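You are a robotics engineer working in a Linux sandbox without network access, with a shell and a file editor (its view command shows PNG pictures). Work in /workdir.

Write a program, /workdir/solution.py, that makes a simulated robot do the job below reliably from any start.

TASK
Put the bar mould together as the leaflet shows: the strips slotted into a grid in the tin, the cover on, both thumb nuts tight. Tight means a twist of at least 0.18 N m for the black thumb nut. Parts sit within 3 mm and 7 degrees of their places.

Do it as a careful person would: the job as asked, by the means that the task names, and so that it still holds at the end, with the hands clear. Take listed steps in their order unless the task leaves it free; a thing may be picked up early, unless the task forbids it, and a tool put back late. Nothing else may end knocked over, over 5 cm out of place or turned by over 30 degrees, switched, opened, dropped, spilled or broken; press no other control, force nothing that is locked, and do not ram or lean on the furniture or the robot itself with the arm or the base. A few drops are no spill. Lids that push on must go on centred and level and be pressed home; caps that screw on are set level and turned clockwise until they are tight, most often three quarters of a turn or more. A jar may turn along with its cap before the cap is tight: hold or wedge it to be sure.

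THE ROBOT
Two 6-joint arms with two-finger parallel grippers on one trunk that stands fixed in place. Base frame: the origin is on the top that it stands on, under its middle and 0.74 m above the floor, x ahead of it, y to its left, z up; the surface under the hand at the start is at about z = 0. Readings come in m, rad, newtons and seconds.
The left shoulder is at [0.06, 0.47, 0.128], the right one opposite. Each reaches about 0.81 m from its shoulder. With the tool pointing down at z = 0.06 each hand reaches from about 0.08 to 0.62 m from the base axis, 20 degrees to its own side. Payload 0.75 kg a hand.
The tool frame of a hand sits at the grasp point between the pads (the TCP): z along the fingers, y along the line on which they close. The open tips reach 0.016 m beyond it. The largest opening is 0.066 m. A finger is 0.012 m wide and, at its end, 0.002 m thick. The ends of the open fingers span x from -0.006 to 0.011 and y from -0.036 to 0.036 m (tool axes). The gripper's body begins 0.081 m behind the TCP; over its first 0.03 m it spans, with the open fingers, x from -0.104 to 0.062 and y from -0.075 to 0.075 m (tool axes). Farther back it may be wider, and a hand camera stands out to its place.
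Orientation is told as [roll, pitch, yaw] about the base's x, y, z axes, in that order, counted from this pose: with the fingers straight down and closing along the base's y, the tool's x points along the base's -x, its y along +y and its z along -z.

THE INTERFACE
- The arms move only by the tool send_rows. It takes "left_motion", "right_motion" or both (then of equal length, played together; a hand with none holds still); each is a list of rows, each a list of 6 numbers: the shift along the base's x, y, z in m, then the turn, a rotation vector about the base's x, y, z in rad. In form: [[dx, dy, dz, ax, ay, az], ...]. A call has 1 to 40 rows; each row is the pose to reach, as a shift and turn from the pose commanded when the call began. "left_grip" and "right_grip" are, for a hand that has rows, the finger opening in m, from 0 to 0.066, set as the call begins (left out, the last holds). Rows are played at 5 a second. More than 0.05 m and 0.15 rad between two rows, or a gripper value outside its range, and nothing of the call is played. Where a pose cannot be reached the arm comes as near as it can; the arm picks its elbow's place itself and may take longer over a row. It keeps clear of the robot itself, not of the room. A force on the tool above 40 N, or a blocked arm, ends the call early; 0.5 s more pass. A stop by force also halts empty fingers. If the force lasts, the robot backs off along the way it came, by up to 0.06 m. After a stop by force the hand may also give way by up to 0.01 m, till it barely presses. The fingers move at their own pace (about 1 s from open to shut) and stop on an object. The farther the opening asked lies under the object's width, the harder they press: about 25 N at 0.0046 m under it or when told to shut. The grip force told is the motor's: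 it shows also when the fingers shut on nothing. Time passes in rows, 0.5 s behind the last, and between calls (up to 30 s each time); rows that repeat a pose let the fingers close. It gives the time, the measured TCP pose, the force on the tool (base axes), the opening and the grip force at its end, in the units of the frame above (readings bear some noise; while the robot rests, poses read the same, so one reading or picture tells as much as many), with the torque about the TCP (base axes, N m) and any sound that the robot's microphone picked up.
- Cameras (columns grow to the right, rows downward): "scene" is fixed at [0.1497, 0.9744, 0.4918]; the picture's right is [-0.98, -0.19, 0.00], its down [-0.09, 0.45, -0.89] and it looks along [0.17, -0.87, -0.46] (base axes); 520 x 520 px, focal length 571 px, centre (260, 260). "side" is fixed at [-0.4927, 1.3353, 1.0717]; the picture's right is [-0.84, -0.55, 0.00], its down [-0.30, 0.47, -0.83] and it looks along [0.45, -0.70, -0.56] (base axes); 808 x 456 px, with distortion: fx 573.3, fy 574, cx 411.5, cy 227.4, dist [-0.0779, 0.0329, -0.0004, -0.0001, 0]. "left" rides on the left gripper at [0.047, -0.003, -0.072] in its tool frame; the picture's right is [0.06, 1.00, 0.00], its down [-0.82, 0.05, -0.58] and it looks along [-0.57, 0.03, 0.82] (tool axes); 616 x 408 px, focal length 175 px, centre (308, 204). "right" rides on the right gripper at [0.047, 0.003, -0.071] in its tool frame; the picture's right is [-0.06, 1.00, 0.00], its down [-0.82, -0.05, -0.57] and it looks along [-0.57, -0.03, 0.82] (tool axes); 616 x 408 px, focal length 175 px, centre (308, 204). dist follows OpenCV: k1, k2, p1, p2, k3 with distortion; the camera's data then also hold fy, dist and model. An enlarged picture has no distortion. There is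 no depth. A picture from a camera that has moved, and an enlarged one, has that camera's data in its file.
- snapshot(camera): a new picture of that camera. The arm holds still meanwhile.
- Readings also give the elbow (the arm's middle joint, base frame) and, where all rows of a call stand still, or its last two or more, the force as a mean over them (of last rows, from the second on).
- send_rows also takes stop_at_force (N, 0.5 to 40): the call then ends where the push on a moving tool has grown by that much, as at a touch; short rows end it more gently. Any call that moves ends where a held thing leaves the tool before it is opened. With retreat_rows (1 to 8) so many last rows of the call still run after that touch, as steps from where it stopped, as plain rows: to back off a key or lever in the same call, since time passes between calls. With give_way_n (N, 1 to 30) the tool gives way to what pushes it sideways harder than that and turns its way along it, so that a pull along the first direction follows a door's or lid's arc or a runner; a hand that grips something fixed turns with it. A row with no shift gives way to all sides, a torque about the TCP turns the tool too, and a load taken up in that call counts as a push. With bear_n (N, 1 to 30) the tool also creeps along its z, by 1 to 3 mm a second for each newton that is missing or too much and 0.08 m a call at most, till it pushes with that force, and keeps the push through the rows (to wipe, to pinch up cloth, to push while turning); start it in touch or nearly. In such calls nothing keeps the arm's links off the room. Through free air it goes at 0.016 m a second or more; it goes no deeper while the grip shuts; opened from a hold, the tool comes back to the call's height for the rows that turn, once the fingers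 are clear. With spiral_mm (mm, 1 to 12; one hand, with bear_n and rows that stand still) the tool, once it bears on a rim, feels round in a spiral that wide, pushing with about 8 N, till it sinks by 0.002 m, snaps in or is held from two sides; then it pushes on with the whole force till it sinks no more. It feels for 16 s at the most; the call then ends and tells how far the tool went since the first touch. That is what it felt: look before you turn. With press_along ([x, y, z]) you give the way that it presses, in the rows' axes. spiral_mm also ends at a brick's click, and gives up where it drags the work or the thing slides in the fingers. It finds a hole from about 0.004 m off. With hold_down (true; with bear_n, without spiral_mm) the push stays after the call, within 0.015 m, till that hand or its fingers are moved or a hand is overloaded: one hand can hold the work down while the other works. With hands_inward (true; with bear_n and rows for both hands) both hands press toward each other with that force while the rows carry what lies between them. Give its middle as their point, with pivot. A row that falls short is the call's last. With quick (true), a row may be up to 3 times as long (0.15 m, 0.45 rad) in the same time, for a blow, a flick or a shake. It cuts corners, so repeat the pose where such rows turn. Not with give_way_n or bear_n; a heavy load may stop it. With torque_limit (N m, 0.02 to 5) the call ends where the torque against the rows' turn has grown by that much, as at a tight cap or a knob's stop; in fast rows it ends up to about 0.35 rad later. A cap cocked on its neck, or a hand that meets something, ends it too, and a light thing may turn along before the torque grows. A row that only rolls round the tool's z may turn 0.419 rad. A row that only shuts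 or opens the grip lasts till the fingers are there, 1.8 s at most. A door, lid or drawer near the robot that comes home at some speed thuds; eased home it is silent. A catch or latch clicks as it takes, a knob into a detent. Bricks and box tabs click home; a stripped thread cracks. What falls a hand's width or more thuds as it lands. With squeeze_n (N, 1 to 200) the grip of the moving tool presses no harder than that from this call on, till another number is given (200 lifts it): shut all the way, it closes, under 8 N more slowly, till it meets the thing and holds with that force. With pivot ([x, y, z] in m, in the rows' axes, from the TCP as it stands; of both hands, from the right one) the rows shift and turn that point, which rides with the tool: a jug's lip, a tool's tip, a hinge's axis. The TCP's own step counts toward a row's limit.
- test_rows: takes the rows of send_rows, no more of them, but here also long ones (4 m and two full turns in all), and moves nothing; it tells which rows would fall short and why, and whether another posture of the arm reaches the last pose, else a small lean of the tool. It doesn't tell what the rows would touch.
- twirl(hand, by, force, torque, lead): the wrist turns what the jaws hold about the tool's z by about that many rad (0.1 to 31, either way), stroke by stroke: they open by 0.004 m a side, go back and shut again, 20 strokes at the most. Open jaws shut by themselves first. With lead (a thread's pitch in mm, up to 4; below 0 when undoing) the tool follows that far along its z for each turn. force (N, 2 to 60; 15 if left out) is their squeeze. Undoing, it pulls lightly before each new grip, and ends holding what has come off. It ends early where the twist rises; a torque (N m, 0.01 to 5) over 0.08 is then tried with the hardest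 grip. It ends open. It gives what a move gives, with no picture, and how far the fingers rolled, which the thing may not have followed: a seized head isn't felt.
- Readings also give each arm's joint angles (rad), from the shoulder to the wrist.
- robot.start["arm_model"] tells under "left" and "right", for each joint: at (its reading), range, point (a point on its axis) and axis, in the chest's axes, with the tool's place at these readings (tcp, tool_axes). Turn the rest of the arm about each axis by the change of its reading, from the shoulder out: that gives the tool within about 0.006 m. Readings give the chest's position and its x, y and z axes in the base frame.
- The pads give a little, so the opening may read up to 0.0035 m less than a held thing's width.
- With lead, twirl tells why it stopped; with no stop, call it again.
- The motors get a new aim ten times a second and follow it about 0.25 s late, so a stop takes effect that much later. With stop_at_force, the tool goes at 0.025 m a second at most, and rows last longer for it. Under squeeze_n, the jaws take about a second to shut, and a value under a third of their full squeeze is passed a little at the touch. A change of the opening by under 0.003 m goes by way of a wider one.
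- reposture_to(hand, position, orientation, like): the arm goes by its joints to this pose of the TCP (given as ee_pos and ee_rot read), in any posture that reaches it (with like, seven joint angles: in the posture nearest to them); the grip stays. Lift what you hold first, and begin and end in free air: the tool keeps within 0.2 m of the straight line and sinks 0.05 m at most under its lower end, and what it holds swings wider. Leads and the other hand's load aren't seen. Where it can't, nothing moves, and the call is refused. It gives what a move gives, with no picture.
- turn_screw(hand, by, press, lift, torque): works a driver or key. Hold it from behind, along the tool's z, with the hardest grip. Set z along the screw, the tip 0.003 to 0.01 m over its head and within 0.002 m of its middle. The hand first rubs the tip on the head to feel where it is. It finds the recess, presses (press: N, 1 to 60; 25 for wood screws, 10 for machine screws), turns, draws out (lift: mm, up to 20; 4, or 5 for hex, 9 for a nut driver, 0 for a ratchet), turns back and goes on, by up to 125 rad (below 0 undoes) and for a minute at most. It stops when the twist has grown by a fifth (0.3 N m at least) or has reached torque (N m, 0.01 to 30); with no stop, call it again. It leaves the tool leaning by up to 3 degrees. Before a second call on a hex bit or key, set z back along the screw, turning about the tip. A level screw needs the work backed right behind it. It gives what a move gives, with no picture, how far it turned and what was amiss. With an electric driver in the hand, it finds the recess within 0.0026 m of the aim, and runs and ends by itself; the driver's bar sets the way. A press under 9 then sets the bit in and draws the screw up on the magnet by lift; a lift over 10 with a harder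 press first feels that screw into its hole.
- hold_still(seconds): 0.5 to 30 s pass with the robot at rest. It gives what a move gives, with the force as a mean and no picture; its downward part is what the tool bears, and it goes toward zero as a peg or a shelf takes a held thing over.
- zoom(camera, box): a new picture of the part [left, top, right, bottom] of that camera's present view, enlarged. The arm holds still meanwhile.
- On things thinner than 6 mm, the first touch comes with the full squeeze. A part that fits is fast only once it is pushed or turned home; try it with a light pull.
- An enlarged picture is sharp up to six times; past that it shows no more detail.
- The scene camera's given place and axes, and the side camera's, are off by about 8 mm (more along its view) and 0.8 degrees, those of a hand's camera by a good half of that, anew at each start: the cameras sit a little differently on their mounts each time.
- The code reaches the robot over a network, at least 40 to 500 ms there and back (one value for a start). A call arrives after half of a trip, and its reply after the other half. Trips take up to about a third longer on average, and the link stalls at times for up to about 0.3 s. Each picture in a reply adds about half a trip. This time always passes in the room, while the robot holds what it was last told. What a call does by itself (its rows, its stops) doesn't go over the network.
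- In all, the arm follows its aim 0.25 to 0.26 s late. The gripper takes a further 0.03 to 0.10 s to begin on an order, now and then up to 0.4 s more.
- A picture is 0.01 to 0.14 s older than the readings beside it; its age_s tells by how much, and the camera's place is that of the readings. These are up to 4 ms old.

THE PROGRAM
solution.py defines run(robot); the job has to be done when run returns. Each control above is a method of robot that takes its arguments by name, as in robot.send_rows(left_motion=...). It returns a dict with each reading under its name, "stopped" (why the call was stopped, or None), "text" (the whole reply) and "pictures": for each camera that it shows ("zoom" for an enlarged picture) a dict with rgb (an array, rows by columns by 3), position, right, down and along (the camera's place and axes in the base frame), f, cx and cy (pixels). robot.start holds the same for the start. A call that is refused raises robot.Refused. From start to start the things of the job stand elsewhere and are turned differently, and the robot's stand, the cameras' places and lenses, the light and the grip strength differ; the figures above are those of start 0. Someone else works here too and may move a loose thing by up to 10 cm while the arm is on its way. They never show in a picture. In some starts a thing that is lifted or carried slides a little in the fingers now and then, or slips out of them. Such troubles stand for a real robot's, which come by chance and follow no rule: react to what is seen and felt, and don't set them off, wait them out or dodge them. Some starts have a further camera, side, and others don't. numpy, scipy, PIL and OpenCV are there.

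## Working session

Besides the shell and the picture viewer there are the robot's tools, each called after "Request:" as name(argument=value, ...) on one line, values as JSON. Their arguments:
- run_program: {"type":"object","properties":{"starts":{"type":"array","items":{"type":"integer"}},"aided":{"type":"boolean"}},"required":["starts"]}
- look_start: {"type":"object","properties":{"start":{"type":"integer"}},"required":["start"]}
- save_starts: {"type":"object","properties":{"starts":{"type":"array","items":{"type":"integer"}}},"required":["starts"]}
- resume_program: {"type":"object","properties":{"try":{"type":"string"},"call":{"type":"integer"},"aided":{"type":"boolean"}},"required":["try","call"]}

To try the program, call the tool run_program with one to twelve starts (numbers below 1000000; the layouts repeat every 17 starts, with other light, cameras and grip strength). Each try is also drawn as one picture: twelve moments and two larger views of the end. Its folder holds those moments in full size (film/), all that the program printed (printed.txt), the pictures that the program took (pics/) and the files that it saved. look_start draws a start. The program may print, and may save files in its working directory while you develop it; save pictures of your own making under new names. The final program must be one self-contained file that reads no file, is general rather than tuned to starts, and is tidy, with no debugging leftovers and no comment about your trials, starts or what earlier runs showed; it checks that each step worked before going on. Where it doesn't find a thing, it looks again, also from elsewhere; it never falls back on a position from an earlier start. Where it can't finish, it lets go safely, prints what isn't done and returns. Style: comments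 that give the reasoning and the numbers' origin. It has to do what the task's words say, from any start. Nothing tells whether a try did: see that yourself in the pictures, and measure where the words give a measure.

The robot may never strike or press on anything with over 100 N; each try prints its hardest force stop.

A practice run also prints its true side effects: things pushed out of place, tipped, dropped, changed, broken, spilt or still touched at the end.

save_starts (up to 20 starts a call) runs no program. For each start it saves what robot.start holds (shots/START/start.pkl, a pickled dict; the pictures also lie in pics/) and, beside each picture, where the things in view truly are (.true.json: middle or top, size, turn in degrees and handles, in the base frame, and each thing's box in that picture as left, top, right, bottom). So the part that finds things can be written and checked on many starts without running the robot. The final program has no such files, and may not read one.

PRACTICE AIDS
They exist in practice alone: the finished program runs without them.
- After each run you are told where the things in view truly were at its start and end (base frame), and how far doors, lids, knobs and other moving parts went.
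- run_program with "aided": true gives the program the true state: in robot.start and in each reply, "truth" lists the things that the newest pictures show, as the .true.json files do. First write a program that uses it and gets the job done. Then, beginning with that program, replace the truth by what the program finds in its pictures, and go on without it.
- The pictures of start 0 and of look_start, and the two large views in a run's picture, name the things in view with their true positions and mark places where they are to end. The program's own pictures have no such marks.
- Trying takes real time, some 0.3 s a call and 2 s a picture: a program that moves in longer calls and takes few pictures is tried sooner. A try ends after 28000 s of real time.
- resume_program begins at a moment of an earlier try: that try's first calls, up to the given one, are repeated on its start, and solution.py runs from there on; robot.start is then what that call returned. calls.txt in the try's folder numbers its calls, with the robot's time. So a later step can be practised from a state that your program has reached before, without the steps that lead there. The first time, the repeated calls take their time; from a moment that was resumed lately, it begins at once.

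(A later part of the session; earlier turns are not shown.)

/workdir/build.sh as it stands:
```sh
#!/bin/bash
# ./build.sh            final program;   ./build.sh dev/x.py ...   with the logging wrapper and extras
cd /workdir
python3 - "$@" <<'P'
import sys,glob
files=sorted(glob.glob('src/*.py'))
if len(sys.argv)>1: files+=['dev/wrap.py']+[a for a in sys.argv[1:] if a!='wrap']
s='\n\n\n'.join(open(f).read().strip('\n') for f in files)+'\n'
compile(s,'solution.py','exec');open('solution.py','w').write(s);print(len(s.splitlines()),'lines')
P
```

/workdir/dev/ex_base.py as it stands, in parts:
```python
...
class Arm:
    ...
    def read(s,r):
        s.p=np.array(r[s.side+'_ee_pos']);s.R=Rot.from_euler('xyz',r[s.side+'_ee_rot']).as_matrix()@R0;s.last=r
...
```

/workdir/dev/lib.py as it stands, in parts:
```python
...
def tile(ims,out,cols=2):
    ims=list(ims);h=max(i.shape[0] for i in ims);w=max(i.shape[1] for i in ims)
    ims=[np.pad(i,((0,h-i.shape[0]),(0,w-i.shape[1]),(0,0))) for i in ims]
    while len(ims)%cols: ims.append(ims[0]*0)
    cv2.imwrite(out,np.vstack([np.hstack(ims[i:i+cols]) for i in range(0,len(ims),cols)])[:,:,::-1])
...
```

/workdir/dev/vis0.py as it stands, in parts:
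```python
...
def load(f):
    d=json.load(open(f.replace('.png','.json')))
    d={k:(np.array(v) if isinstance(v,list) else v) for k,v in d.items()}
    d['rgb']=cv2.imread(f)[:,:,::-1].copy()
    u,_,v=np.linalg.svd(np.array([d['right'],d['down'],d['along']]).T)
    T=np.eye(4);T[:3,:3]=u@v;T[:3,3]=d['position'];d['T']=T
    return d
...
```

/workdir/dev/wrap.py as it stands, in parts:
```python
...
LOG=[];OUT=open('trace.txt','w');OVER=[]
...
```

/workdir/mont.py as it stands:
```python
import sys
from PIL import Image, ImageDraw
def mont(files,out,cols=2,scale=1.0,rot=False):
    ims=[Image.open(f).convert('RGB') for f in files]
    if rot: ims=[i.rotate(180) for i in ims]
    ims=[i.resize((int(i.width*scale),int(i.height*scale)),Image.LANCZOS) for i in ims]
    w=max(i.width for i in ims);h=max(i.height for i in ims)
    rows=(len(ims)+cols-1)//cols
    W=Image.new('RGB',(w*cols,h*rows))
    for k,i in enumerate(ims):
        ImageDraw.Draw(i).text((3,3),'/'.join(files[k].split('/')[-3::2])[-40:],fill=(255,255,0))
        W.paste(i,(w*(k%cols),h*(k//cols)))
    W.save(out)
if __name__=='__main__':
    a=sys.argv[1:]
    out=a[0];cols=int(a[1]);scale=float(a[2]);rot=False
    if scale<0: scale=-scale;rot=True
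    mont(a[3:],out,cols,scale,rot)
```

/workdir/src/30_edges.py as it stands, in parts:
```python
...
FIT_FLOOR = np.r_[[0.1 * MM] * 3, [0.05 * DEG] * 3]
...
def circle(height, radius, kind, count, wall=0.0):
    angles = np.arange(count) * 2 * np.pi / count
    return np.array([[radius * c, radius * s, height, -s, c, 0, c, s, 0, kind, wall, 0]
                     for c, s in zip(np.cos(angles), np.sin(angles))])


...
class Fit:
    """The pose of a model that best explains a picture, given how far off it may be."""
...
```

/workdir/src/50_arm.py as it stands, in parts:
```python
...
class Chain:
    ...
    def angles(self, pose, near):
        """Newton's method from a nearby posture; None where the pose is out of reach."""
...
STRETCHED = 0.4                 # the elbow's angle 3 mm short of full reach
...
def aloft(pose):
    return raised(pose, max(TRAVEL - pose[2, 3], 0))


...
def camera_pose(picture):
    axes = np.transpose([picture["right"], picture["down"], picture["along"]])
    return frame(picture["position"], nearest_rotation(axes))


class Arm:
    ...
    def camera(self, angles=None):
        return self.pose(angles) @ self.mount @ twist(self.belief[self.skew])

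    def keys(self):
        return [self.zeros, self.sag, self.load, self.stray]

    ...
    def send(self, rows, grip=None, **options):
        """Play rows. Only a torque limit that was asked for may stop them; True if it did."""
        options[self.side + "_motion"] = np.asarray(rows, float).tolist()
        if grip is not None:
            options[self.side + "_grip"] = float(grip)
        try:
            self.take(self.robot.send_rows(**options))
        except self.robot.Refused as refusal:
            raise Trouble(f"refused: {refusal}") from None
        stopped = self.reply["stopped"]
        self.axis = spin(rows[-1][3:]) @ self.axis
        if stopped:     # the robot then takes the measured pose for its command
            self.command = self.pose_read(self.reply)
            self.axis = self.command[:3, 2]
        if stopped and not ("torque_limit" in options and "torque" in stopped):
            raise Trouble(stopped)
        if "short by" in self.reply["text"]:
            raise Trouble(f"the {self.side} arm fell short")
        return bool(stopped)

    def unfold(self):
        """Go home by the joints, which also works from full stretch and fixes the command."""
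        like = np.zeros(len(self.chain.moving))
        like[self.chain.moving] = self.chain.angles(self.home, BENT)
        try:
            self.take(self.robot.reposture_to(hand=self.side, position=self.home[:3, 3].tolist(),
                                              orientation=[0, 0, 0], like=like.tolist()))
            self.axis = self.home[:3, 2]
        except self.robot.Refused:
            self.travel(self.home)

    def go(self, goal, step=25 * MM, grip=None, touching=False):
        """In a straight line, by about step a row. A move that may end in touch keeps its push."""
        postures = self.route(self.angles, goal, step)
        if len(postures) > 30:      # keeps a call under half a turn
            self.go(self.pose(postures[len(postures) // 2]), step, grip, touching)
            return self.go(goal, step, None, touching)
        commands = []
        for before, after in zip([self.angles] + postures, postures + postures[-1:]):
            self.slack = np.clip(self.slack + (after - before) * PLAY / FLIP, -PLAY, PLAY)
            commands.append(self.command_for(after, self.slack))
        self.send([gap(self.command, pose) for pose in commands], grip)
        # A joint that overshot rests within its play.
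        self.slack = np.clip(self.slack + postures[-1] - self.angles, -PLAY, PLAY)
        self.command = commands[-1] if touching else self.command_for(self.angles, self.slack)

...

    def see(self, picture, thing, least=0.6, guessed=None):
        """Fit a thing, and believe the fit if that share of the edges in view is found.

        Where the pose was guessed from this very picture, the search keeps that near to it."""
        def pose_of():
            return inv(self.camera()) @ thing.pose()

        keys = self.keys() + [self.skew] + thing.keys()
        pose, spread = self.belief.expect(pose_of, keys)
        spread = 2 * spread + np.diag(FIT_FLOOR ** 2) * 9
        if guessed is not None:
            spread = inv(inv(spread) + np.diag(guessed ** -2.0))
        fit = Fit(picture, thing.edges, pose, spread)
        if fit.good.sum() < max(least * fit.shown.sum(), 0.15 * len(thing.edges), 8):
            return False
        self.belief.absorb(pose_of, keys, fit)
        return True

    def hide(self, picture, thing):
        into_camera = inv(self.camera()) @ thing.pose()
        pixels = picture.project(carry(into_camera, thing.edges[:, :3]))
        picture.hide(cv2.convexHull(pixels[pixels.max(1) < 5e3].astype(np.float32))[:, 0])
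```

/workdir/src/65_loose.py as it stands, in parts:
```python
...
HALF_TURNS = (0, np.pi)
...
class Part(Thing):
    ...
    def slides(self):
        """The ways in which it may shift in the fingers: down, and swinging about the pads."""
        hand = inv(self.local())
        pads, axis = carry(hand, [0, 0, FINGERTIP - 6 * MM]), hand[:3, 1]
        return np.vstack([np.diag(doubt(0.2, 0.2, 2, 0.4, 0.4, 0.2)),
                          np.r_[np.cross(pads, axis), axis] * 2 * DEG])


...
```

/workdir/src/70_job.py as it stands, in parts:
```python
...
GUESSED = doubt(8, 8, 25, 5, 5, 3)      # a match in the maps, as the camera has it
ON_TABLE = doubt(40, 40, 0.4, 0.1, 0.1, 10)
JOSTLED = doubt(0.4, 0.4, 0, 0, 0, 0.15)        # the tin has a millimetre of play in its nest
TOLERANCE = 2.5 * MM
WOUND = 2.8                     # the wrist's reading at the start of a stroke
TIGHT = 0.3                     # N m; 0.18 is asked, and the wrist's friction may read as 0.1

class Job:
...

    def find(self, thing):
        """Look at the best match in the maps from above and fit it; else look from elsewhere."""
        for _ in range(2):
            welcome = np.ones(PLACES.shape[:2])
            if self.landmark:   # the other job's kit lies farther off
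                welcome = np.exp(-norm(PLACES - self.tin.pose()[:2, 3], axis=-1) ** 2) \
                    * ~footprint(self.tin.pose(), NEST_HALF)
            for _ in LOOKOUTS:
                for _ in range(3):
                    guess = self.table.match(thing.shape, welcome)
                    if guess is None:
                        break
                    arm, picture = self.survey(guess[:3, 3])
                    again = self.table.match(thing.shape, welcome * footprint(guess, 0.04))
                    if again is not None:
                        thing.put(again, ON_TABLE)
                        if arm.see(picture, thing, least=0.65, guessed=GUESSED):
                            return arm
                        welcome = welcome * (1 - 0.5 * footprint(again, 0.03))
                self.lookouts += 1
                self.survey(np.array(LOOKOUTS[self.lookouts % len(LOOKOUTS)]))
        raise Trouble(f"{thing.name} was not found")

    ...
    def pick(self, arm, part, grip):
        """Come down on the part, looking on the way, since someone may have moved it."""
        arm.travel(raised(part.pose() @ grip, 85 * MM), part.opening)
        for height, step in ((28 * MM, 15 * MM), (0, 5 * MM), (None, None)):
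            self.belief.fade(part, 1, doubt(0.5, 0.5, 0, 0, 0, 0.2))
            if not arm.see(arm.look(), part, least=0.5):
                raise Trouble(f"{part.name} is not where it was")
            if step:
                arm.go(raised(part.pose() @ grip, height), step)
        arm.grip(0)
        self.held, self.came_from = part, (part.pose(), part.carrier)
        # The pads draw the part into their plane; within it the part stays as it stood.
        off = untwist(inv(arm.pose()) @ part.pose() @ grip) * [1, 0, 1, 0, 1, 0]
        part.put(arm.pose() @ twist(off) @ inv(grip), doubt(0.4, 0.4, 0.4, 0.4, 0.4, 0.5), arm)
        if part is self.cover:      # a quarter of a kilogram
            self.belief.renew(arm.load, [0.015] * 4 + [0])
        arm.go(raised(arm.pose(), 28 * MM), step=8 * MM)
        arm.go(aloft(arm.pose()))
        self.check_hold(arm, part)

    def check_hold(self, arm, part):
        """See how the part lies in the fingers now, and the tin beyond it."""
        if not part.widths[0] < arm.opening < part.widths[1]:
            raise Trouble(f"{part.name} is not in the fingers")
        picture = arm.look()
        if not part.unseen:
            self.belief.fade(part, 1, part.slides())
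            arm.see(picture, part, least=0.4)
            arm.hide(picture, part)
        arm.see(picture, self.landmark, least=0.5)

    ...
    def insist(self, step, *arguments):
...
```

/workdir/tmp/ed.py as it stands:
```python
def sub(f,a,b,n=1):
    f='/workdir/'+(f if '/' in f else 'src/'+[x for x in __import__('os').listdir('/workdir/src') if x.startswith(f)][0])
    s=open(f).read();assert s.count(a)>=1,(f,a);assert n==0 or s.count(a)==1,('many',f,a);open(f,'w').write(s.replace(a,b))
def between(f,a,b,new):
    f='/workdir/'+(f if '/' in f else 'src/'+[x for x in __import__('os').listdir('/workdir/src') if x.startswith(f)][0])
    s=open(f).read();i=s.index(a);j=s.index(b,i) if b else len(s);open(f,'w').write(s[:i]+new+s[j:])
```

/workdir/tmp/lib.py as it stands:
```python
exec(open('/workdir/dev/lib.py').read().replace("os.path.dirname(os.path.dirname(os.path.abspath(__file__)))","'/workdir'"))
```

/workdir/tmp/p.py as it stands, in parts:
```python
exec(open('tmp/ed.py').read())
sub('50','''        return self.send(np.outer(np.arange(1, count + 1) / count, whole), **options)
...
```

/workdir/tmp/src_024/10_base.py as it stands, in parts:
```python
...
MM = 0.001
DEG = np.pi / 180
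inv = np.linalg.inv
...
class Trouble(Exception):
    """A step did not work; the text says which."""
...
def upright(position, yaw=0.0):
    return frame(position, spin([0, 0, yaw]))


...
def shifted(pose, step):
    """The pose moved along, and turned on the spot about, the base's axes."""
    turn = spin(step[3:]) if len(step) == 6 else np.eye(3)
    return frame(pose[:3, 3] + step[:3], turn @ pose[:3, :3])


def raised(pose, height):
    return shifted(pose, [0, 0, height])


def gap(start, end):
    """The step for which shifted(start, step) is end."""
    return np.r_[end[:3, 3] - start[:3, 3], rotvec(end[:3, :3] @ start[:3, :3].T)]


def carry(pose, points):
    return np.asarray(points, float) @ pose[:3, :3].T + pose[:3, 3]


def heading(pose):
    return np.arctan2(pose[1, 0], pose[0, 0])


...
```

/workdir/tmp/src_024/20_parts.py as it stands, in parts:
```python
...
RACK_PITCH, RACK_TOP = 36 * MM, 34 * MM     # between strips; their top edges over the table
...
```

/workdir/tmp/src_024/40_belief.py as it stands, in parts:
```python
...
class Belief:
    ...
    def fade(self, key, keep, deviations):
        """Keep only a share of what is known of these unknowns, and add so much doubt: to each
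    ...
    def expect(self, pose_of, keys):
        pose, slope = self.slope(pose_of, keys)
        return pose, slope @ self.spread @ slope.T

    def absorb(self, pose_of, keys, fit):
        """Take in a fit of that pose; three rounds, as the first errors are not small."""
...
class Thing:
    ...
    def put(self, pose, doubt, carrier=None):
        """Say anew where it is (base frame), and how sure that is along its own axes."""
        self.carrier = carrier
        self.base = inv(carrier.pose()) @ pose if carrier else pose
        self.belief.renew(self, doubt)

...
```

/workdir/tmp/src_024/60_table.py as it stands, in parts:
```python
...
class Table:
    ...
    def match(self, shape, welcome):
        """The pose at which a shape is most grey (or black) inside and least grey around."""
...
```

```bash
cd /workdir && W=220 ./t 025 225 '>>> pick the cover' '' 'see|TROUBLE|>>>|grip|STOPP|TEXT|plan' | head -60; ls runs/025_start225 | head -20; ls runs/025_start225/film
```

```text
#275 >>> pick the cover clock 485.7
#277 see r the cover OK 204/204 tw [-0. -0. -0.8 -3.3 4.6 -0.5] st [-0.9 1. -0.2 -0.6 1.4 23.4] TRUE-B [-2. -7. 0.2] yaw -1.3 tilt 0/0.1
#279 see r the cover OK 176/180 tw [0.3 0.4 -0.3 -0.8 -0.2 -0.1] st [-1. 1.2 -0.2 -0.5 1.2 23.1] TRUE-B [-2. -7.1 0.2] yaw -1.3 tilt 0/0.1
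#281 see r the cover OK 115/121 tw [-0.1 0.2 -0.3 0.3 2.7 -0.5] st [-1. 1.4 -0.2 -0.4 1.2 22.7] TRUE-B [-2. -7.3 0.2] yaw -1.3 tilt 0/0.1
#282 grip r 0 w 0.0154 33.3
#285 see r the cover OK 89/102 HELD tw [-0.1 0.3 0.3 6.3 0.1 2.7] st [-0.1 0.3 0.2 5.4 0.1 2.2] TRUE-B [-2.1 -7. 1.3] yaw -0.6 tilt 1/1.2
#285 see r the tin NO 18/28 tw [0.2 -0.4 -0.6 0.9 0.5 -0.5] st [17.9 -0.3 0.5 -2.1 1.5 11.5] 
#285 >>> lower the cover clock 505.3
#288 see r the cover OK 90/102 HELD tw [-0. 0. 0. -1.1 -0.9 -1.] st [-0.1 0.3 0.2 4.4 -0.8 1.3] TRUE-B [2. -4.3 -0.8] yaw -0.8 tilt 0/0.5
#288 see r the tin NO 0/0 tw [0. 0. 0. 0. 0. 0.] st [17.9 -0.3 0.5 -2.1 1.5 11.5] TRUE-B [2.6 -4.9 -0.5] yaw -0.7 tilt 0/0.2
#294 see r the cover OK 94/102 HELD tw [-0. -0. 0. -0.2 -0.1 -1.] st [-0.1 0.3 0.3 4.2 -0.9 0.4] TRUE-B [2.3 -4.4 -0.8] yaw -1.4 tilt 0/0.1
#294 see r the tin NO 0/0 tw [0. 0. 0. 0. 0. 0.] st [17.9 -0.3 0.5 -2.1 1.5 11.5] TRUE-B [2.6 -4.9 -0.5] yaw -0.7 tilt 0/0.2
#296 >>> let_go the cover clock 526.5
#297 grip r 0.04 w 0.0397 0.1
#302 see l the tin OK 112/124 tw [-0.3 -0.2 -0.2 1.8 -1.7 -2.4] st [17.9 -0.4 0.5 -2.1 1.3 11.5] 
#302 >>> find the cover clock 542.0
#304 see l the tin OK 111/124 tw [-0.1 -0.1 0.2 0.1 -0.3 0.2] st [17.9 -0.4 0.5 -2.1 1.3 11.5] 
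#304 see l the cover OK 288/291 tw [0.6 -0.3 2.3 0.6 6.5 20.4] st [0.9 -1. 0.8 -0.2 1.6 20.9] TRUE-B [-0.2 -2.7 -0.8] yaw -1.2 tilt 0/0.1
#304 >>> plan the cover clock 544.9
#306 plan -> ((([-3.5, 0. , 30.5]), 0), (0.0), (([0., 0., 2.]), 0))
#306 >>> pick the cover clock 544.9
#308 see l the cover OK 202/202 tw [-0.7 0.7 0.1 2.6 2.4 -2.2] st [0.7 -0.6 0.8 0.4 2.1 19.5] TRUE-B [0.3 -2.6 -0.8] yaw -1.1 tilt 0/0.1
#310 see l the cover NO 0/176 tw [0. 0. 0. 0. 0. -0.] st [0.7 -0.6 0.8 0.4 2.1 19.5] TRUE-B [-51.7 59.4 -0.8] yaw 0.9 tilt 0/0.1
#310 TROUBLE the cover is not where it was
#311 >>> find the cover clock 557.0
#313 see l the tin OK 125/125 tw [-0. -0.3 0. 0.6 -1.5 -1.5] st [18.2 -0.8 0. -1.9 0.1 11.8] 
#316 see r the tin OK 39/47 tw [-0.6 -1.5 -0.5 -2. 1.6 -1.5] st [17.9 -0.6 -0. -1.9 0.1 11.2] 
#319 see l the tin OK 111/111 tw [-0.6 -0.1 0.1 -0.1 2.1 -3.6] st [17.9 -0.6 -0. -1.9 0.2 11.1] 
#319 see l the cover OK 256/280 tw [0.7 0.7 1.7 3.4 2.4 3.5] st [0.7 0.3 0.6 0.6 0.4 3.6] TRUE-B [1.2 -2.7 -0.6] yaw -1.2 tilt 0/0.0
#319 >>> plan the cover clock 579.9
#321 plan -> ((([-3.5, 0. , 30.5]), 0), (0.0), (([0., 0., 2.]), 0))
#321 >>> pick the cover clock 579.9
#323 see l the cover OK 196/203 tw [-1. 0.5 0.3 2. 4.6 -2.7] st [0.3 0.7 0.7 1.1 1.5 2.1] TRUE-B [1.6 -2.5 -0.7] yaw -1.1 tilt 0/0.1
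#325 see l the cover OK 170/178 tw [-0.3 0.3 -0. 1.5 0.8 -1.9] st [0.2 0.9 0.7 1.5 1.7 0.6] TRUE-B [1.9 -2.3 -0.7] yaw -1.0 tilt 0/0.1
#327 see l the cover OK 109/120 tw [-0.3 0.1 -0. 0.4 -2.7 1.] st [-0.2 1. 0.7 1.5 1.6 1.4] TRUE-B [2. -2. -0.7] yaw -1.1 tilt 0/0.1
#328 grip l 0 w 0.0156 32.8
#331 see l the cover NO 9/101 HELD tw [0.1 -0.7 6.4 1.1 -4.7 -4.8] st [0. 0. 0. 0. 0. 0.] TRUE-B [1.7 -0.8 3.1] yaw 4.3 tilt 41/1.3
#331 see l the tin NO 0/0 tw [0. 0. 0. 0. 0. 0.] st [18.1 -0.6 -0.2 -1.9 -0.1 11.5] 
#331 >>> lower the cover clock 598.0
#334 see l the cover OK 69/107 HELD tw [10.3 -0.1 5.9 5.5 -470. 10.6] st [10.1 -0.1 5.8 5.4 -469. 10.4] TRUE-B [2.1 -7.9 -2.] yaw -0.4 tilt 26/25.7
#334 see l the tin OK 39/39 tw [-0.7 -0.2 -0.1 1.8 0.6 1.7] st [18.1 -0.6 -0.2 -1.8 -0.1 11.6] TRUE-B [3.4 -5.1 0.2] yaw -0.7 tilt 0/0.1
#340 see l the cover OK 101/109 HELD tw [-0.1 0.1 -0.1 2.2 2.8 -3.7] st [10.1 -0. 5.7 8.2 -466.3 7.7] TRUE-B [2.7 -9.5 0.1] yaw -0.5 tilt 1/0.2
#340 see l the tin NO 0/0 tw [0. 0. 0. 0. 0. 0.] st [18.1 -0.6 -0.2 -1.8 -0.1 11.6] TRUE-B [3.4 -5.1 0.2] yaw -0.7 tilt 0/0.1
#346 see l the cover OK 96/104 HELD tw [0.9 0.1 1. -19.2 -4.2 -2.7] st [10.4 0.1 7. -9.6 -470.4 1.5] TRUE-B [3.6 -9.2 -0.1] yaw -0.6 tilt 1/1.3
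#346 see l the tin NO 0/0 tw [0. 0. 0. 0. 0. 0.] st [18.1 -0.6 -0.2 -1.8 -0.1 11.6] TRUE-B [3.4 -5.1 0.2] yaw -0.7 tilt 0/0.1
#356 see l the cover OK 97/107 HELD tw [-1.1 0. -1. 16.8 10.4 -3.9] st [9.9 0.1 5.6 7.3 -460. 1.7] TRUE-B [2.9 -8.9 -0.] yaw -0.1 tilt 1/1.2
#356 see l the tin NO 0/0 tw [0. 0. 0. 0. 0. 0.] st [18.1 -0.6 -0.2 -1.8 -0.1 11.6] TRUE-B [3.4 -5.1 0.2] yaw -0.7 tilt 0/0.1
#367 see l the cover OK 97/107 HELD tw [-0.2 -0. -0. 0. 2.8 -0.7] st [9.8 0.1 5.5 7.4 -457.2 1.2] TRUE-B [2.9 -8.6 0.3] yaw -0.6 tilt 1/0.2
#367 see l the tin NO 0/0 tw [0. 0. 0. 0. 0. 0.] st [18.1 -0.6 -0.2 -1.8 -0.1 11.6] TRUE-B [3.4 -5.1 0.2] yaw -0.7 tilt 0/0.1
#373 see l the cover OK 100/106 HELD tw [0.4 -0. 0.3 -2.2 -5.5 3.2] st [10. 0. 5.9 4.7 -462.8 3.4] TRUE-B [2.6 -8.6 0.1] yaw -1.0 tilt 1/0.7
#373 see l the tin NO 0/0 tw [0. 0. 0. 0. 0. 0.] st [18.1 -0.6 -0.2 -1.8 -0.1 11.6] TRUE-B [3.4 -5.1 0.2] yaw -0.7 tilt 0/0.1
#383 see l the cover OK 98/107 HELD tw [-0.3 0. -0.2 4.2 3.5 -2.] st [9.9 0. 5.6 9.1 -459.3 2.6] TRUE-B [2.8 -9.3 -0.2] yaw -0.5 tilt 0/0.4
#383 see l the tin NO 0/0 tw [0. 0. 0. 0. 0. 0.] st [18.1 -0.6 -0.2 -1.8 -0.1 11.6] TRUE-B [3.4 -5.1 0.2] yaw -0.7 tilt 0/0.1
#389 see l the cover OK 97/103 HELD tw [0.8 0.1 0.9 -15.3 -3.8 1.1] st [10.1 0.1 6.7 -5.8 -463.1 0.6] TRUE-B [3.2 -9.4 -0.7] yaw -0.7 tilt 1/1.2
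#389 see l the tin NO 0/0 tw [0. 0. 0. 0. 0. 0.] st [18.1 -0.6 -0.2 -1.8 -0.1 11.6] TRUE-B [3.4 -5.1 0.2] yaw -0.7 tilt 0/0.1
#395 see l the cover OK 96/106 HELD tw [-0.8 0.1 -0.9 15.5 5.1 -5.1] st [9.8 0.1 5.6 10.1 -458. -0.5] TRUE-B [3.2 -9. 0.3] yaw -0.4 tilt 1/0.6
#395 see l the tin NO 0/0 tw [0. 0. 0. 0. 0. 0.] st [18.1 -0.6 -0.2 -1.8 -0.1 11.6] TRUE-B [3.4 -5.1 0.2] yaw -0.7 tilt 0/0.1
#396 TROUBLE the cover does not go in
#397 >>> lower the cover clock 704.2
#400 see l the cover OK 89/106 HELD tw [-0.2 0.2 0.1 4.2 6. -4.7] st [9.6 0.3 5.6 15. -452. -3.4] TRUE-B [1.6 -6.2 -0.9] yaw -0.0 tilt 0/0.9
calls.txt
ck_strip_1.pkl
ck_strip_2.pkl
ck_strip_3.pkl
ck_strip_4.pkl
ck_strip_5.pkl
ck_strip_6.pkl
ck_strip_7.pkl
ck_strip_8.pkl
ck_the_cover.pkl
film
film.png
log.pkl
ov0006.jpg
ov0008.jpg
ov0010.jpg
ov0012.jpg
ov0014.jpg
ov0018.jpg
ov0020.jpg
00_0s.png
01_52s.png
02_89s.png
03_146s.png
04_240s.png
05_370s.png
06_515s.png
07_712s.png
08_877s.png
09_1083s.png
10_1272s.png
11_1549s.png
```

```bash
cd /workdir && W=200 ./t 025 225 '^#327' '^#336'; python3 mont.py tmp/m.png 2 0.8 runs/025_start225/ov0327.jpg runs/025_start225/ov0331.jpg runs/025_start225/ov0334.jpg runs/025_start225/ov0340.jpg; python3 - <<'P'
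import pickle,numpy as np
L=pickle.load(open('/workdir/runs/025_start225/log.pkl','rb'))
for i in range(326,335):
    n,kw,d=L[i]
    print(i,n,d.get('left_joint angles'),d.get('left_force'),d.get('left_torque'),[(t['centre'],t['yaw'],t['tilt']) for t in d.get('truth',[]) if 'cover' in t['name']])
P
```

```text
#327 see l the cover OK 109/120 tw [-0.3 0.1 -0. 0.4 -2.7 1.] st [-0.2 1. 0.7 1.5 1.6 1.4] TRUE-B [2. -2. -0.7] yaw -1.1 tilt 0/0.1
#328 grip l 0 w 0.0156 32.8
#329 go l [108.14 57.59 60.27] off [-0.86 2.38 -7.02 16.43 -1.05 3.59] F [0.0, -1.5, -9.0] w 0.0156
#330 go l [107.28 59.97 125.] off [6.64 -0.09 -1.69 7.07 -7.91 24.29] F [1.7, -2.9, -10.7] w 0.0165
#331 see l the cover NO 9/101 HELD tw [0.1 -0.7 6.4 1.1 -4.7 -4.8] st [0. 0. 0. 0. 0. 0.] TRUE-B [1.7 -0.8 3.1] yaw 4.3 tilt 41/1.3
#331 see l the tin NO 0/0 tw [0. 0. 0. 0. 0. 0.] st [18.1 -0.6 -0.2 -1.9 -0.1 11.5] 
#331 >>> lower the cover clock 598.0
#332 go l [304.6 167.54 125.] off [-5.21 -0.9 5.78 -16.75 10.22 -17.47] F [6.6, -8.0, -2.0] w 0.0155
#333 go l [304.6 167.54 116.96] off [-1.09 -0.76 9.49 -20.71 -15.11 -5.47] F [0.1, -0.3, 2.5] w 0.0155
#334 see l the cover OK 69/107 HELD tw [10.3 -0.1 5.9 5.5 -470. 10.6] st [10.1 -0.1 5.8 5.4 -469. 10.4] TRUE-B [2.1 -7.9 -2.] yaw -0.4 tilt 26/25.7
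#334 see l the tin OK 39/39 tw [-0.7 -0.2 -0.1 1.8 0.6 1.7] st [18.1 -0.6 -0.2 -1.8 -0.1 11.6] TRUE-B [3.4 -5.1 0.2] yaw -0.7 tilt 0/0.1
#335 go l [364.31 139.46 109.3] off [-0.95 1.57 -2.23 11.45 5.85 -5.45] F [-0.3, 0.2, 1.7] w 0.0155
326 send_rows [1.454, 0.349, 0.0, 1.768, 0.037, 0.99, -0.328] [1.2, -1.5, 3.5] [0.23, 0.11, 0.01] [([0.111, 0.058, 0.016], 80.0, 0)]
327 zoom None None None [([0.111, 0.058, 0.016], 80.0, 0)]
328 send_rows [1.454, 0.349, 0.0, 1.768, 0.038, 0.99, -0.323] [0.1, 0.8, 6.3] [0.1, -0.03, -0.06] [([0.11, 0.058, 0.016], 80.0, 0)]
329 send_rows [1.457, 0.318, 0.0, 1.738, 0.033, 1.068, -0.314] [0.0, -1.5, -9.0] [-0.27, -0.12, 0.01] [([0.109, 0.061, 0.037], 81.0, 1)]
330 send_rows [1.445, 0.237, 0.0, 1.607, 0.024, 1.285, -0.298] [1.7, -2.9, -10.7] [-0.2, -0.35, 0.06] [([0.116, 0.062, 0.11], 87.0, 41)]
331 zoom None None None [([0.116, 0.062, 0.111], 87.0, 41)]
332 send_rows [0.895, 0.127, 0.0, 1.735, 0.051, 1.239, -0.735] [6.6, -8.0, -2.0] [0.15, 0.2, 0.01] [([0.302, 0.165, 0.118], 90.0, 28)]
333 send_rows [0.895, 0.127, 0.0, 1.751, 0.033, 1.204, -0.717] [0.1, -0.3, 2.5] [-0.05, 0.15, -0.01] [([0.306, 0.165, 0.114], 91.0, 26)]
334 zoom None None None [([0.306, 0.165, 0.113], 91.0, 26)]
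```

View /workdir/tmp/m.png

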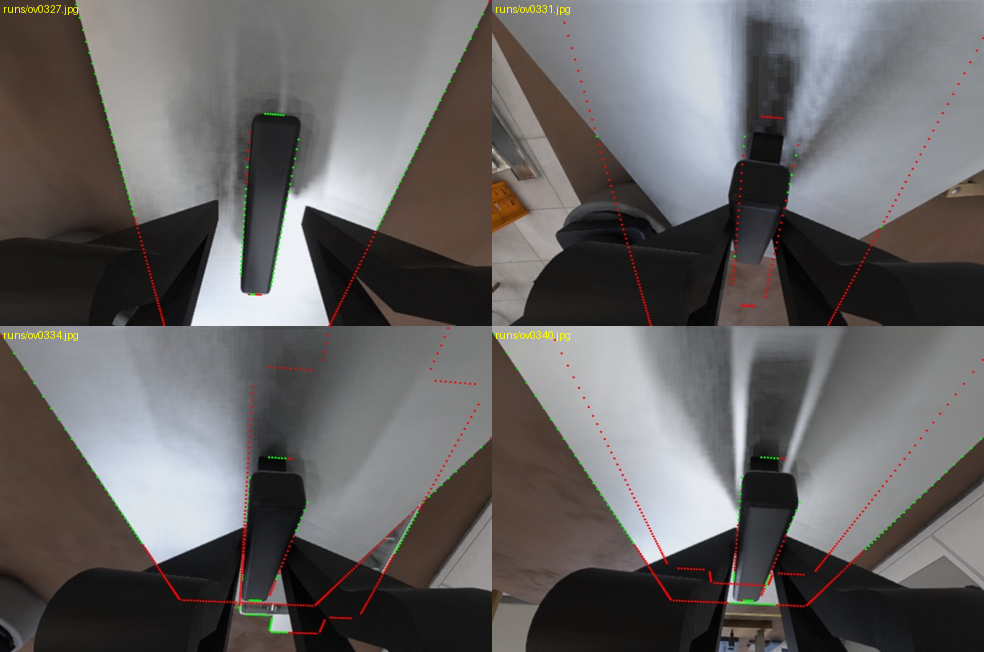

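```bash
cd /workdir && python3 mont.py tmp/m.png 2 1.0 runs/025_start225/film/07_712s.png start0/pics/000_side.png start0/pics/000_scene.png runs/025_start225/film/06_515s.png
```

```text
(no output)
```

View /workdir/tmp/m.png

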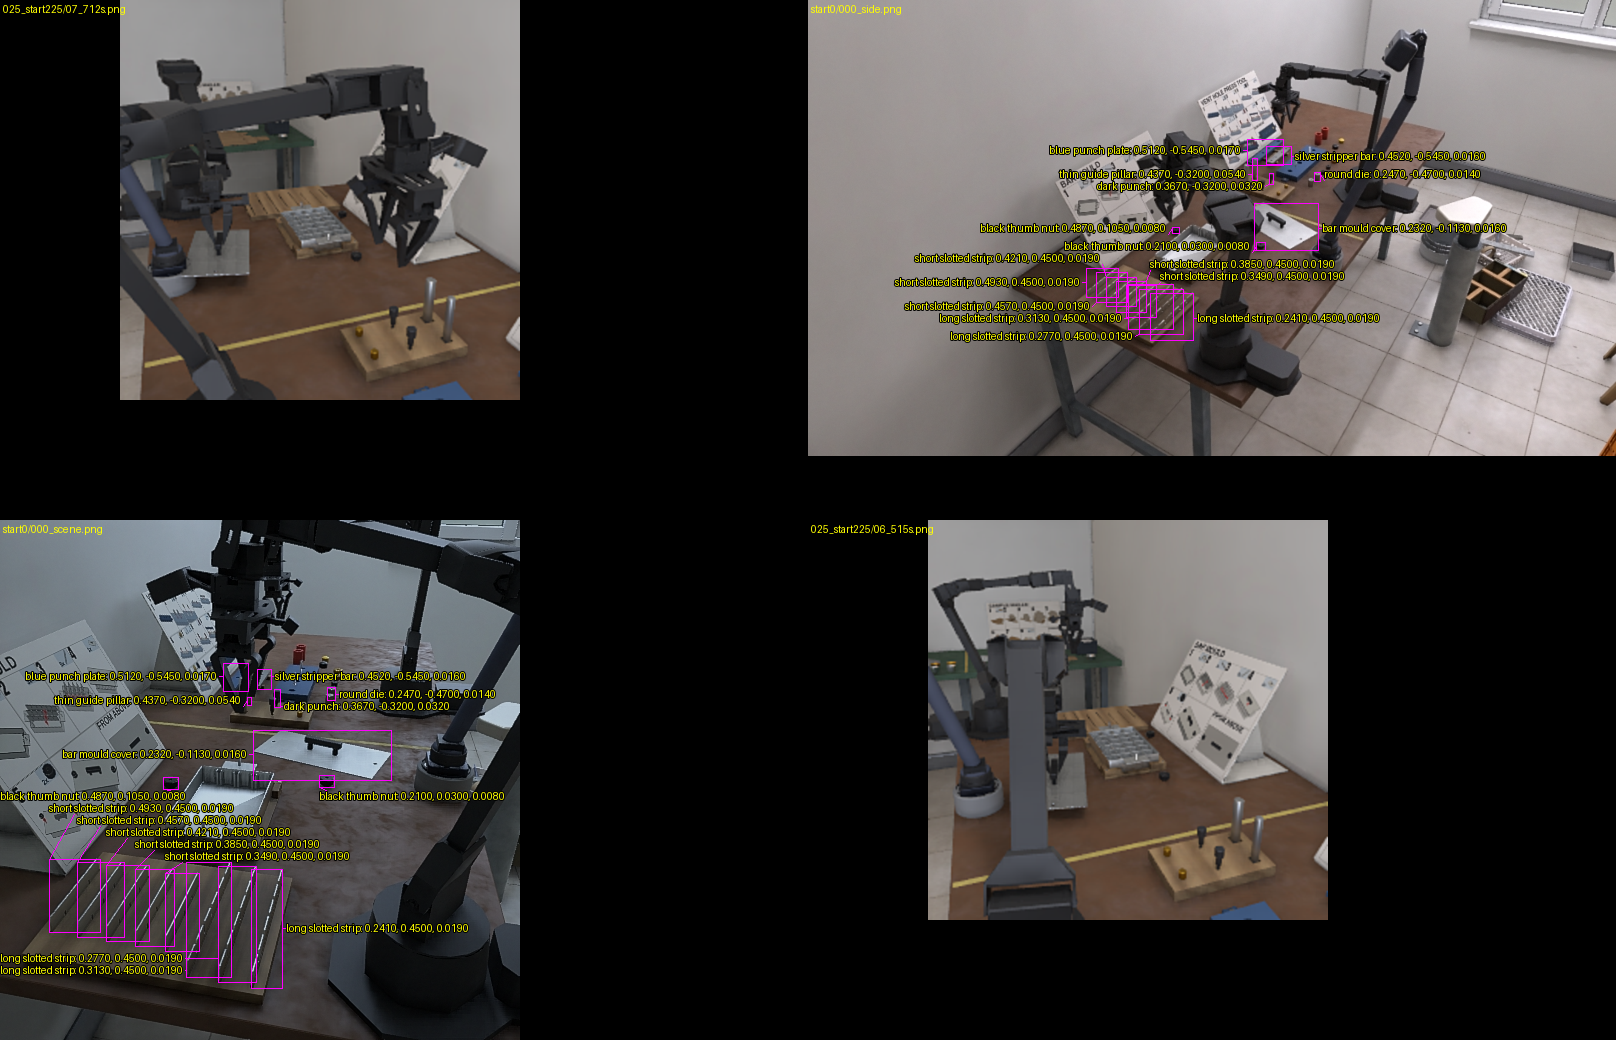

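```bash
cd /workdir && cat > tmp/mast.py <<'P'
exec(open('/workdir/tmp/lib.py').read())
import glob
ims=[]
for d in ['runs/025_start225','runs/025_start213','runs/025_start220','runs/025_start210']:
    L=pickle.load(open(d+'/log.pkl','rb'))
    p=L[0][2]['pictures']['scene'];im=cv2.imread(d+'/pics/000_scene.png')[:,:,::-1]
    C=camera_pose(p)
    def pr(P):
        c=carry(inv(C),P);return c[:,:2]/c[:,2:]*p['f']+[p['cx'],p['cy']]
    o=pr([[0,0,0.06]])[0];sc=4
    im=(np.clip(im/255,0,1)**0.7*255).astype(np.uint8)
    M=np.array([[sc,0,320-o[0]*sc],[0,sc,320-o[1]*sc]])
    im=cv2.warpAffine(im,M,(640,640),flags=cv2.INTER_CUBIC)
    a=np.linspace(0,2*np.pi,60)
    for z,col in((0,(255,0,0)),(0.03,(0,255,0)),(0.06,(0,0,255))):
        for u in pr(np.c_[0.05*np.cos(a),0.05*np.sin(a),a*0+z]):
            cv2.circle(im,tuple(int(x) for x in (u-o)*sc+320),1,col,-1)
    for z in np.arange(0,0.3,0.01):
        u=pr([[0,0,z]])[0];cv2.circle(im,tuple(int(x) for x in (u-o)*sc+320),2,(255,255,0),-1)
    ims.append(im);print(p['position'])
tile(ims,'tmp/m.png')
P
python3 tmp/mast.py
```

```text
[ 0.0299 -0.8782  0.4879]
[0.0434 0.9484 0.4119]
[0.0457 0.91   0.4802]
[0.0694 0.9298 0.4396]
```

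View /workdir/tmp/m.png

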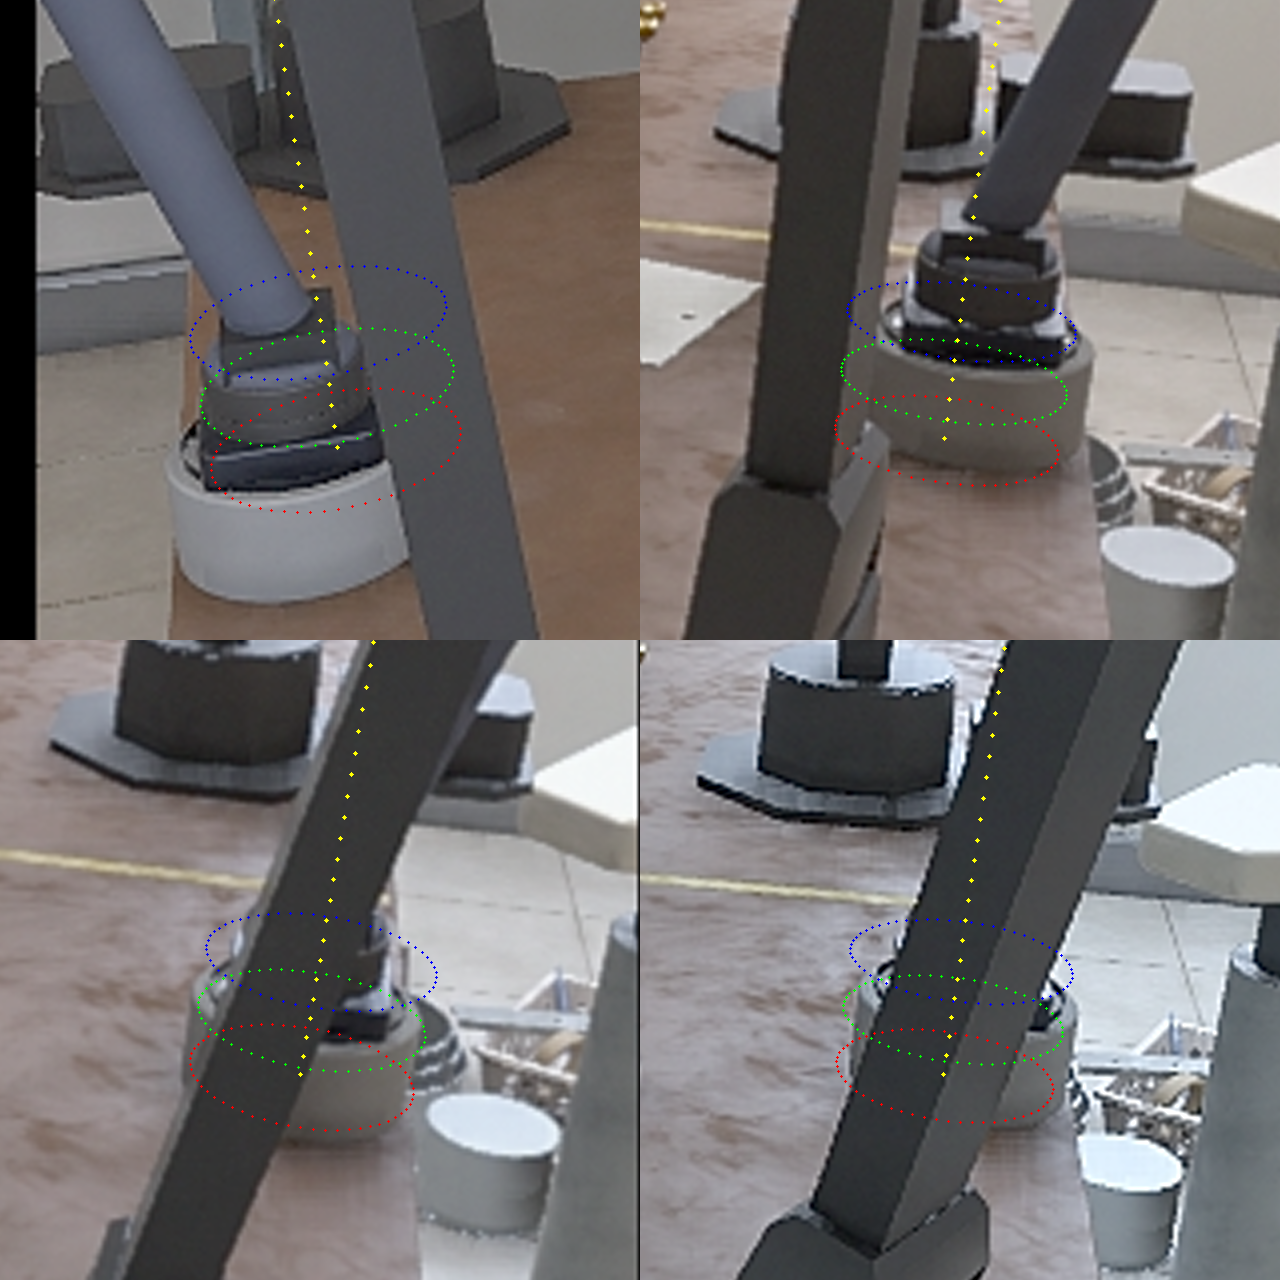

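```bash
cd /workdir && grep -h "see . the rack" runs/02[345]_start*/trace.txt | awk '{print $6,$7}' | tr '\n' ';'; echo; W=200 ./t 025 220 'find the rack' 'pick strip 1'
```

```text
OK 371/378;OK 373/378;OK 370/378;OK 357/375;OK 371/378;OK 365/378;OK 369/378;OK 370/378;OK 372/378;OK 338/347;OK 366/378;OK 371/378;OK 372/378;OK 370/378;OK 369/378;OK 387/424;OK 388/424;OK 311/416;OK 395/424;OK 318/347;OK 389/424;OK 393/424;OK 391/424;OK 326/358;OK 385/424;OK 391/424;
#12 >>> find the rack clock 25.7
#12 match -> (([402., 376., 34.]), -90)
#13 go l [363.43 386.61 220.] off [-1.39 1.39 0.57 2.77 6.13 -0.27] F [8.0, -2.4, 3.7] w 0.0661
#14 see l the tin NO 41/67 tw [0.3 3.3 -0.7 1.6 -1.2 -1.5] st [14.6 -4.1 -0.1 -0.2 0.6 -1.8] 
#14 match -> (([398., 402., 34.]), 90)
#14 see l the rack OK 311/416 cr 37/86 tw [3. 0.6 -3.8 4.3 -0.2 -2.5] st [3.4 -2.1 -0.4 -0.1 0.1 -0.7] 
#14 CHECKPOINT strip_1
#14 >>> plan strip 1 clock 30.5
#15 can -> True
#16 can -> True
#16 plan -> ((([-8.9, 0. , 2.3]), 0), (0.35), (([0., 32., -1.]), 0))
```

```bash
cd /workdir && cp -r src tmp/src_025 && python3 - <<'P'
exec(open('tmp/ed.py').read())
# 4: only go() minds falling short
sub('50','''        if "short by" in self.reply["text"]:
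            raise Trouble(f"the {self.side} arm fell short")
        return bool(stopped)
''','''        return bool(stopped)
''')
sub('50','''        self.send([gap(self.command, pose) for pose in commands], grip)
''','''        self.send([gap(self.command, pose) for pose in commands], grip)
        if "short by" in self.reply["text"]:
            raise Trouble(f"the {self.side} arm fell short")
''')
# 2: aliases
between('50','    def see(self, picture','    def hide(self, picture, thing)','''    def fit(self, picture, thing, guessed=None):
        """Where the pose was guessed from this very picture, the search keeps that near to it."""
        pose, spread = self.belief.expect(*self.view_of(thing))
        spread = 2 * spread + np.diag(FIT_FLOOR ** 2) * 9
        if guessed is not None:
            spread = inv(inv(spread) + np.diag(guessed ** -2.0))
        return Fit(picture, thing.edges, pose, spread)

    def see(self, picture, thing, least=0.6, guessed=None):
        """Fit a thing, and believe the fit if that share of the edges in view is found."""
        fit = self.fit(picture, thing, guessed)
        if fit.good.sum() < max(least * fit.shown.sum(), 0.15 * len(thing.edges), 8):
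            return False
        self.belief.absorb(*self.view_of(thing), fit)
        return True

''')
sub('50','''    def fit(self, picture, thing, guessed=None):''','''    def view_of(self, thing):
        """The thing's pose in the camera's frame as a function, and the unknowns in it."""
        return lambda: inv(self.camera()) @ thing.pose(), self.keys() + [self.skew] + thing.keys()

    def fit(self, picture, thing, guessed=None):''')
sub('70','''                        thing.put(again, ON_TABLE)
                        if arm.see(picture, thing, least=0.65, guessed=GUESSED):
                            return arm
''','''                        if self.confirm(thing, again, arm, picture):
                            return
''')
sub('70','''    def find(self, thing):''','''    def confirm(self, thing, guess, arm, picture):
        """Fit the edges to a match. The rack's bars also match a slot off, or end for end."""
        def merit(pose):
            thing.put(pose, ON_TABLE)
            fit = arm.fit(picture, thing, GUESSED)
            return 2 * fit.good.sum() - fit.shown.sum()

        if thing is self.rack:
            guess = max((guess @ upright([0, slots * RACK_PITCH, 0], yaw)
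                         for slots in (-1, 0, 1) for yaw in HALF_TURNS), key=merit)
        thing.put(guess, ON_TABLE)
        # A misplaced rack still shows three quarters of its edges, the true one nine tenths.
        return arm.see(picture, thing, 0.82 if thing is self.rack else 0.65, GUESSED)

    def find(self, thing):''')
# 3: mast
sub('70','''        self.held, self.came_from = part, (part.pose(), part.carrier)
''','''        # A part that lies against the mast would catch under it, so it is first drawn away.
        x, y, _ = carry(part.pose(), part.edges[:, :3]).T
        away = np.max((np.sqrt(np.maximum(MAST ** 2 - y ** 2, 0)) - x) * (np.abs(y) < MAST), initial=0)
        self.held, self.came_from = part, (shifted(part.pose(), [away, 0, 0]), part.carrier)
''')
sub('70','''        arm.go(raised(arm.pose(), 28 * MM), step=8 * MM)
        arm.go(aloft(arm.pose()))
''','''        if away:
            arm.go(shifted(arm.pose(), [away, 0, 10 * MM]), step=8 * MM)
        arm.go(raised(arm.pose(), 28 * MM), step=8 * MM)
        arm.go(aloft(arm.pose()))
''')
sub('70','TOLERANCE = 2.5 * MM\n','TOLERANCE = 2.5 * MM\nMAST = 65 * MM                  # the radius of its foot, which stands at the origin, and 15 mm\n')
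sub('70','''            self.belief.fade(part, 1, part.slides())
            arm.see(picture, part, least=0.4)
''','''            for scale in (1, 4):
                self.belief.fade(part, 1, scale * part.slides())
                if arm.see(picture, part, least=0.4):
                    break
''')
# 1: unfold
sub('50','''        like = np.zeros(len(self.chain.moving))
''','''        if self.angles[2] < STRETCHED:
            # A straight elbow may fold either way; with the wrist at its stop, only upward.
            stop = self.angles.copy()
            stop[4] = self.chain.range[4, 1]
            self.send([gap(self.command, self.chain.pose(stop + share * np.array([0, -0.3, 0.6, 0, 0, 0])))
                       for share in np.linspace(0, 1, 7)])
        like = np.zeros(len(self.chain.moving))
''')
P
cat > dev/unf.py <<'P'
def experiment(robot):
    job=Job(robot)
    for a in job.arms:
        print(a.side,a.angles)
        a.unfold();print(a.angles,a.reply[a.side+'_ee_pos'],[x[2].get(a.side+'_joint angles') for x in LOG[-2:]])
    job.insist(job.set_up)
    print(job.rack.pose()[:3,3],heading(job.rack.pose())/DEG)
P
./build.sh wrap dev/unf.py; python3 - <<'P'
import glob,pickle
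for f in sorted(glob.glob('/workdir/shots/*/start.pkl'))+[]:
    d=pickle.load(open(f,'rb'))
    if d['right_joint angles'][3]<0.5 or d['left_joint angles'][3]<0.5: print(f.split('/')[-2],d['right_joint angles'][3],d['left_joint angles'][3],end=' | ')
print(len(glob.glob('/workdir/shots/*/start.pkl')))
P
```

```text
1584 lines
1 0.342 1.398 | 3 0.442 1.623 | 17
```

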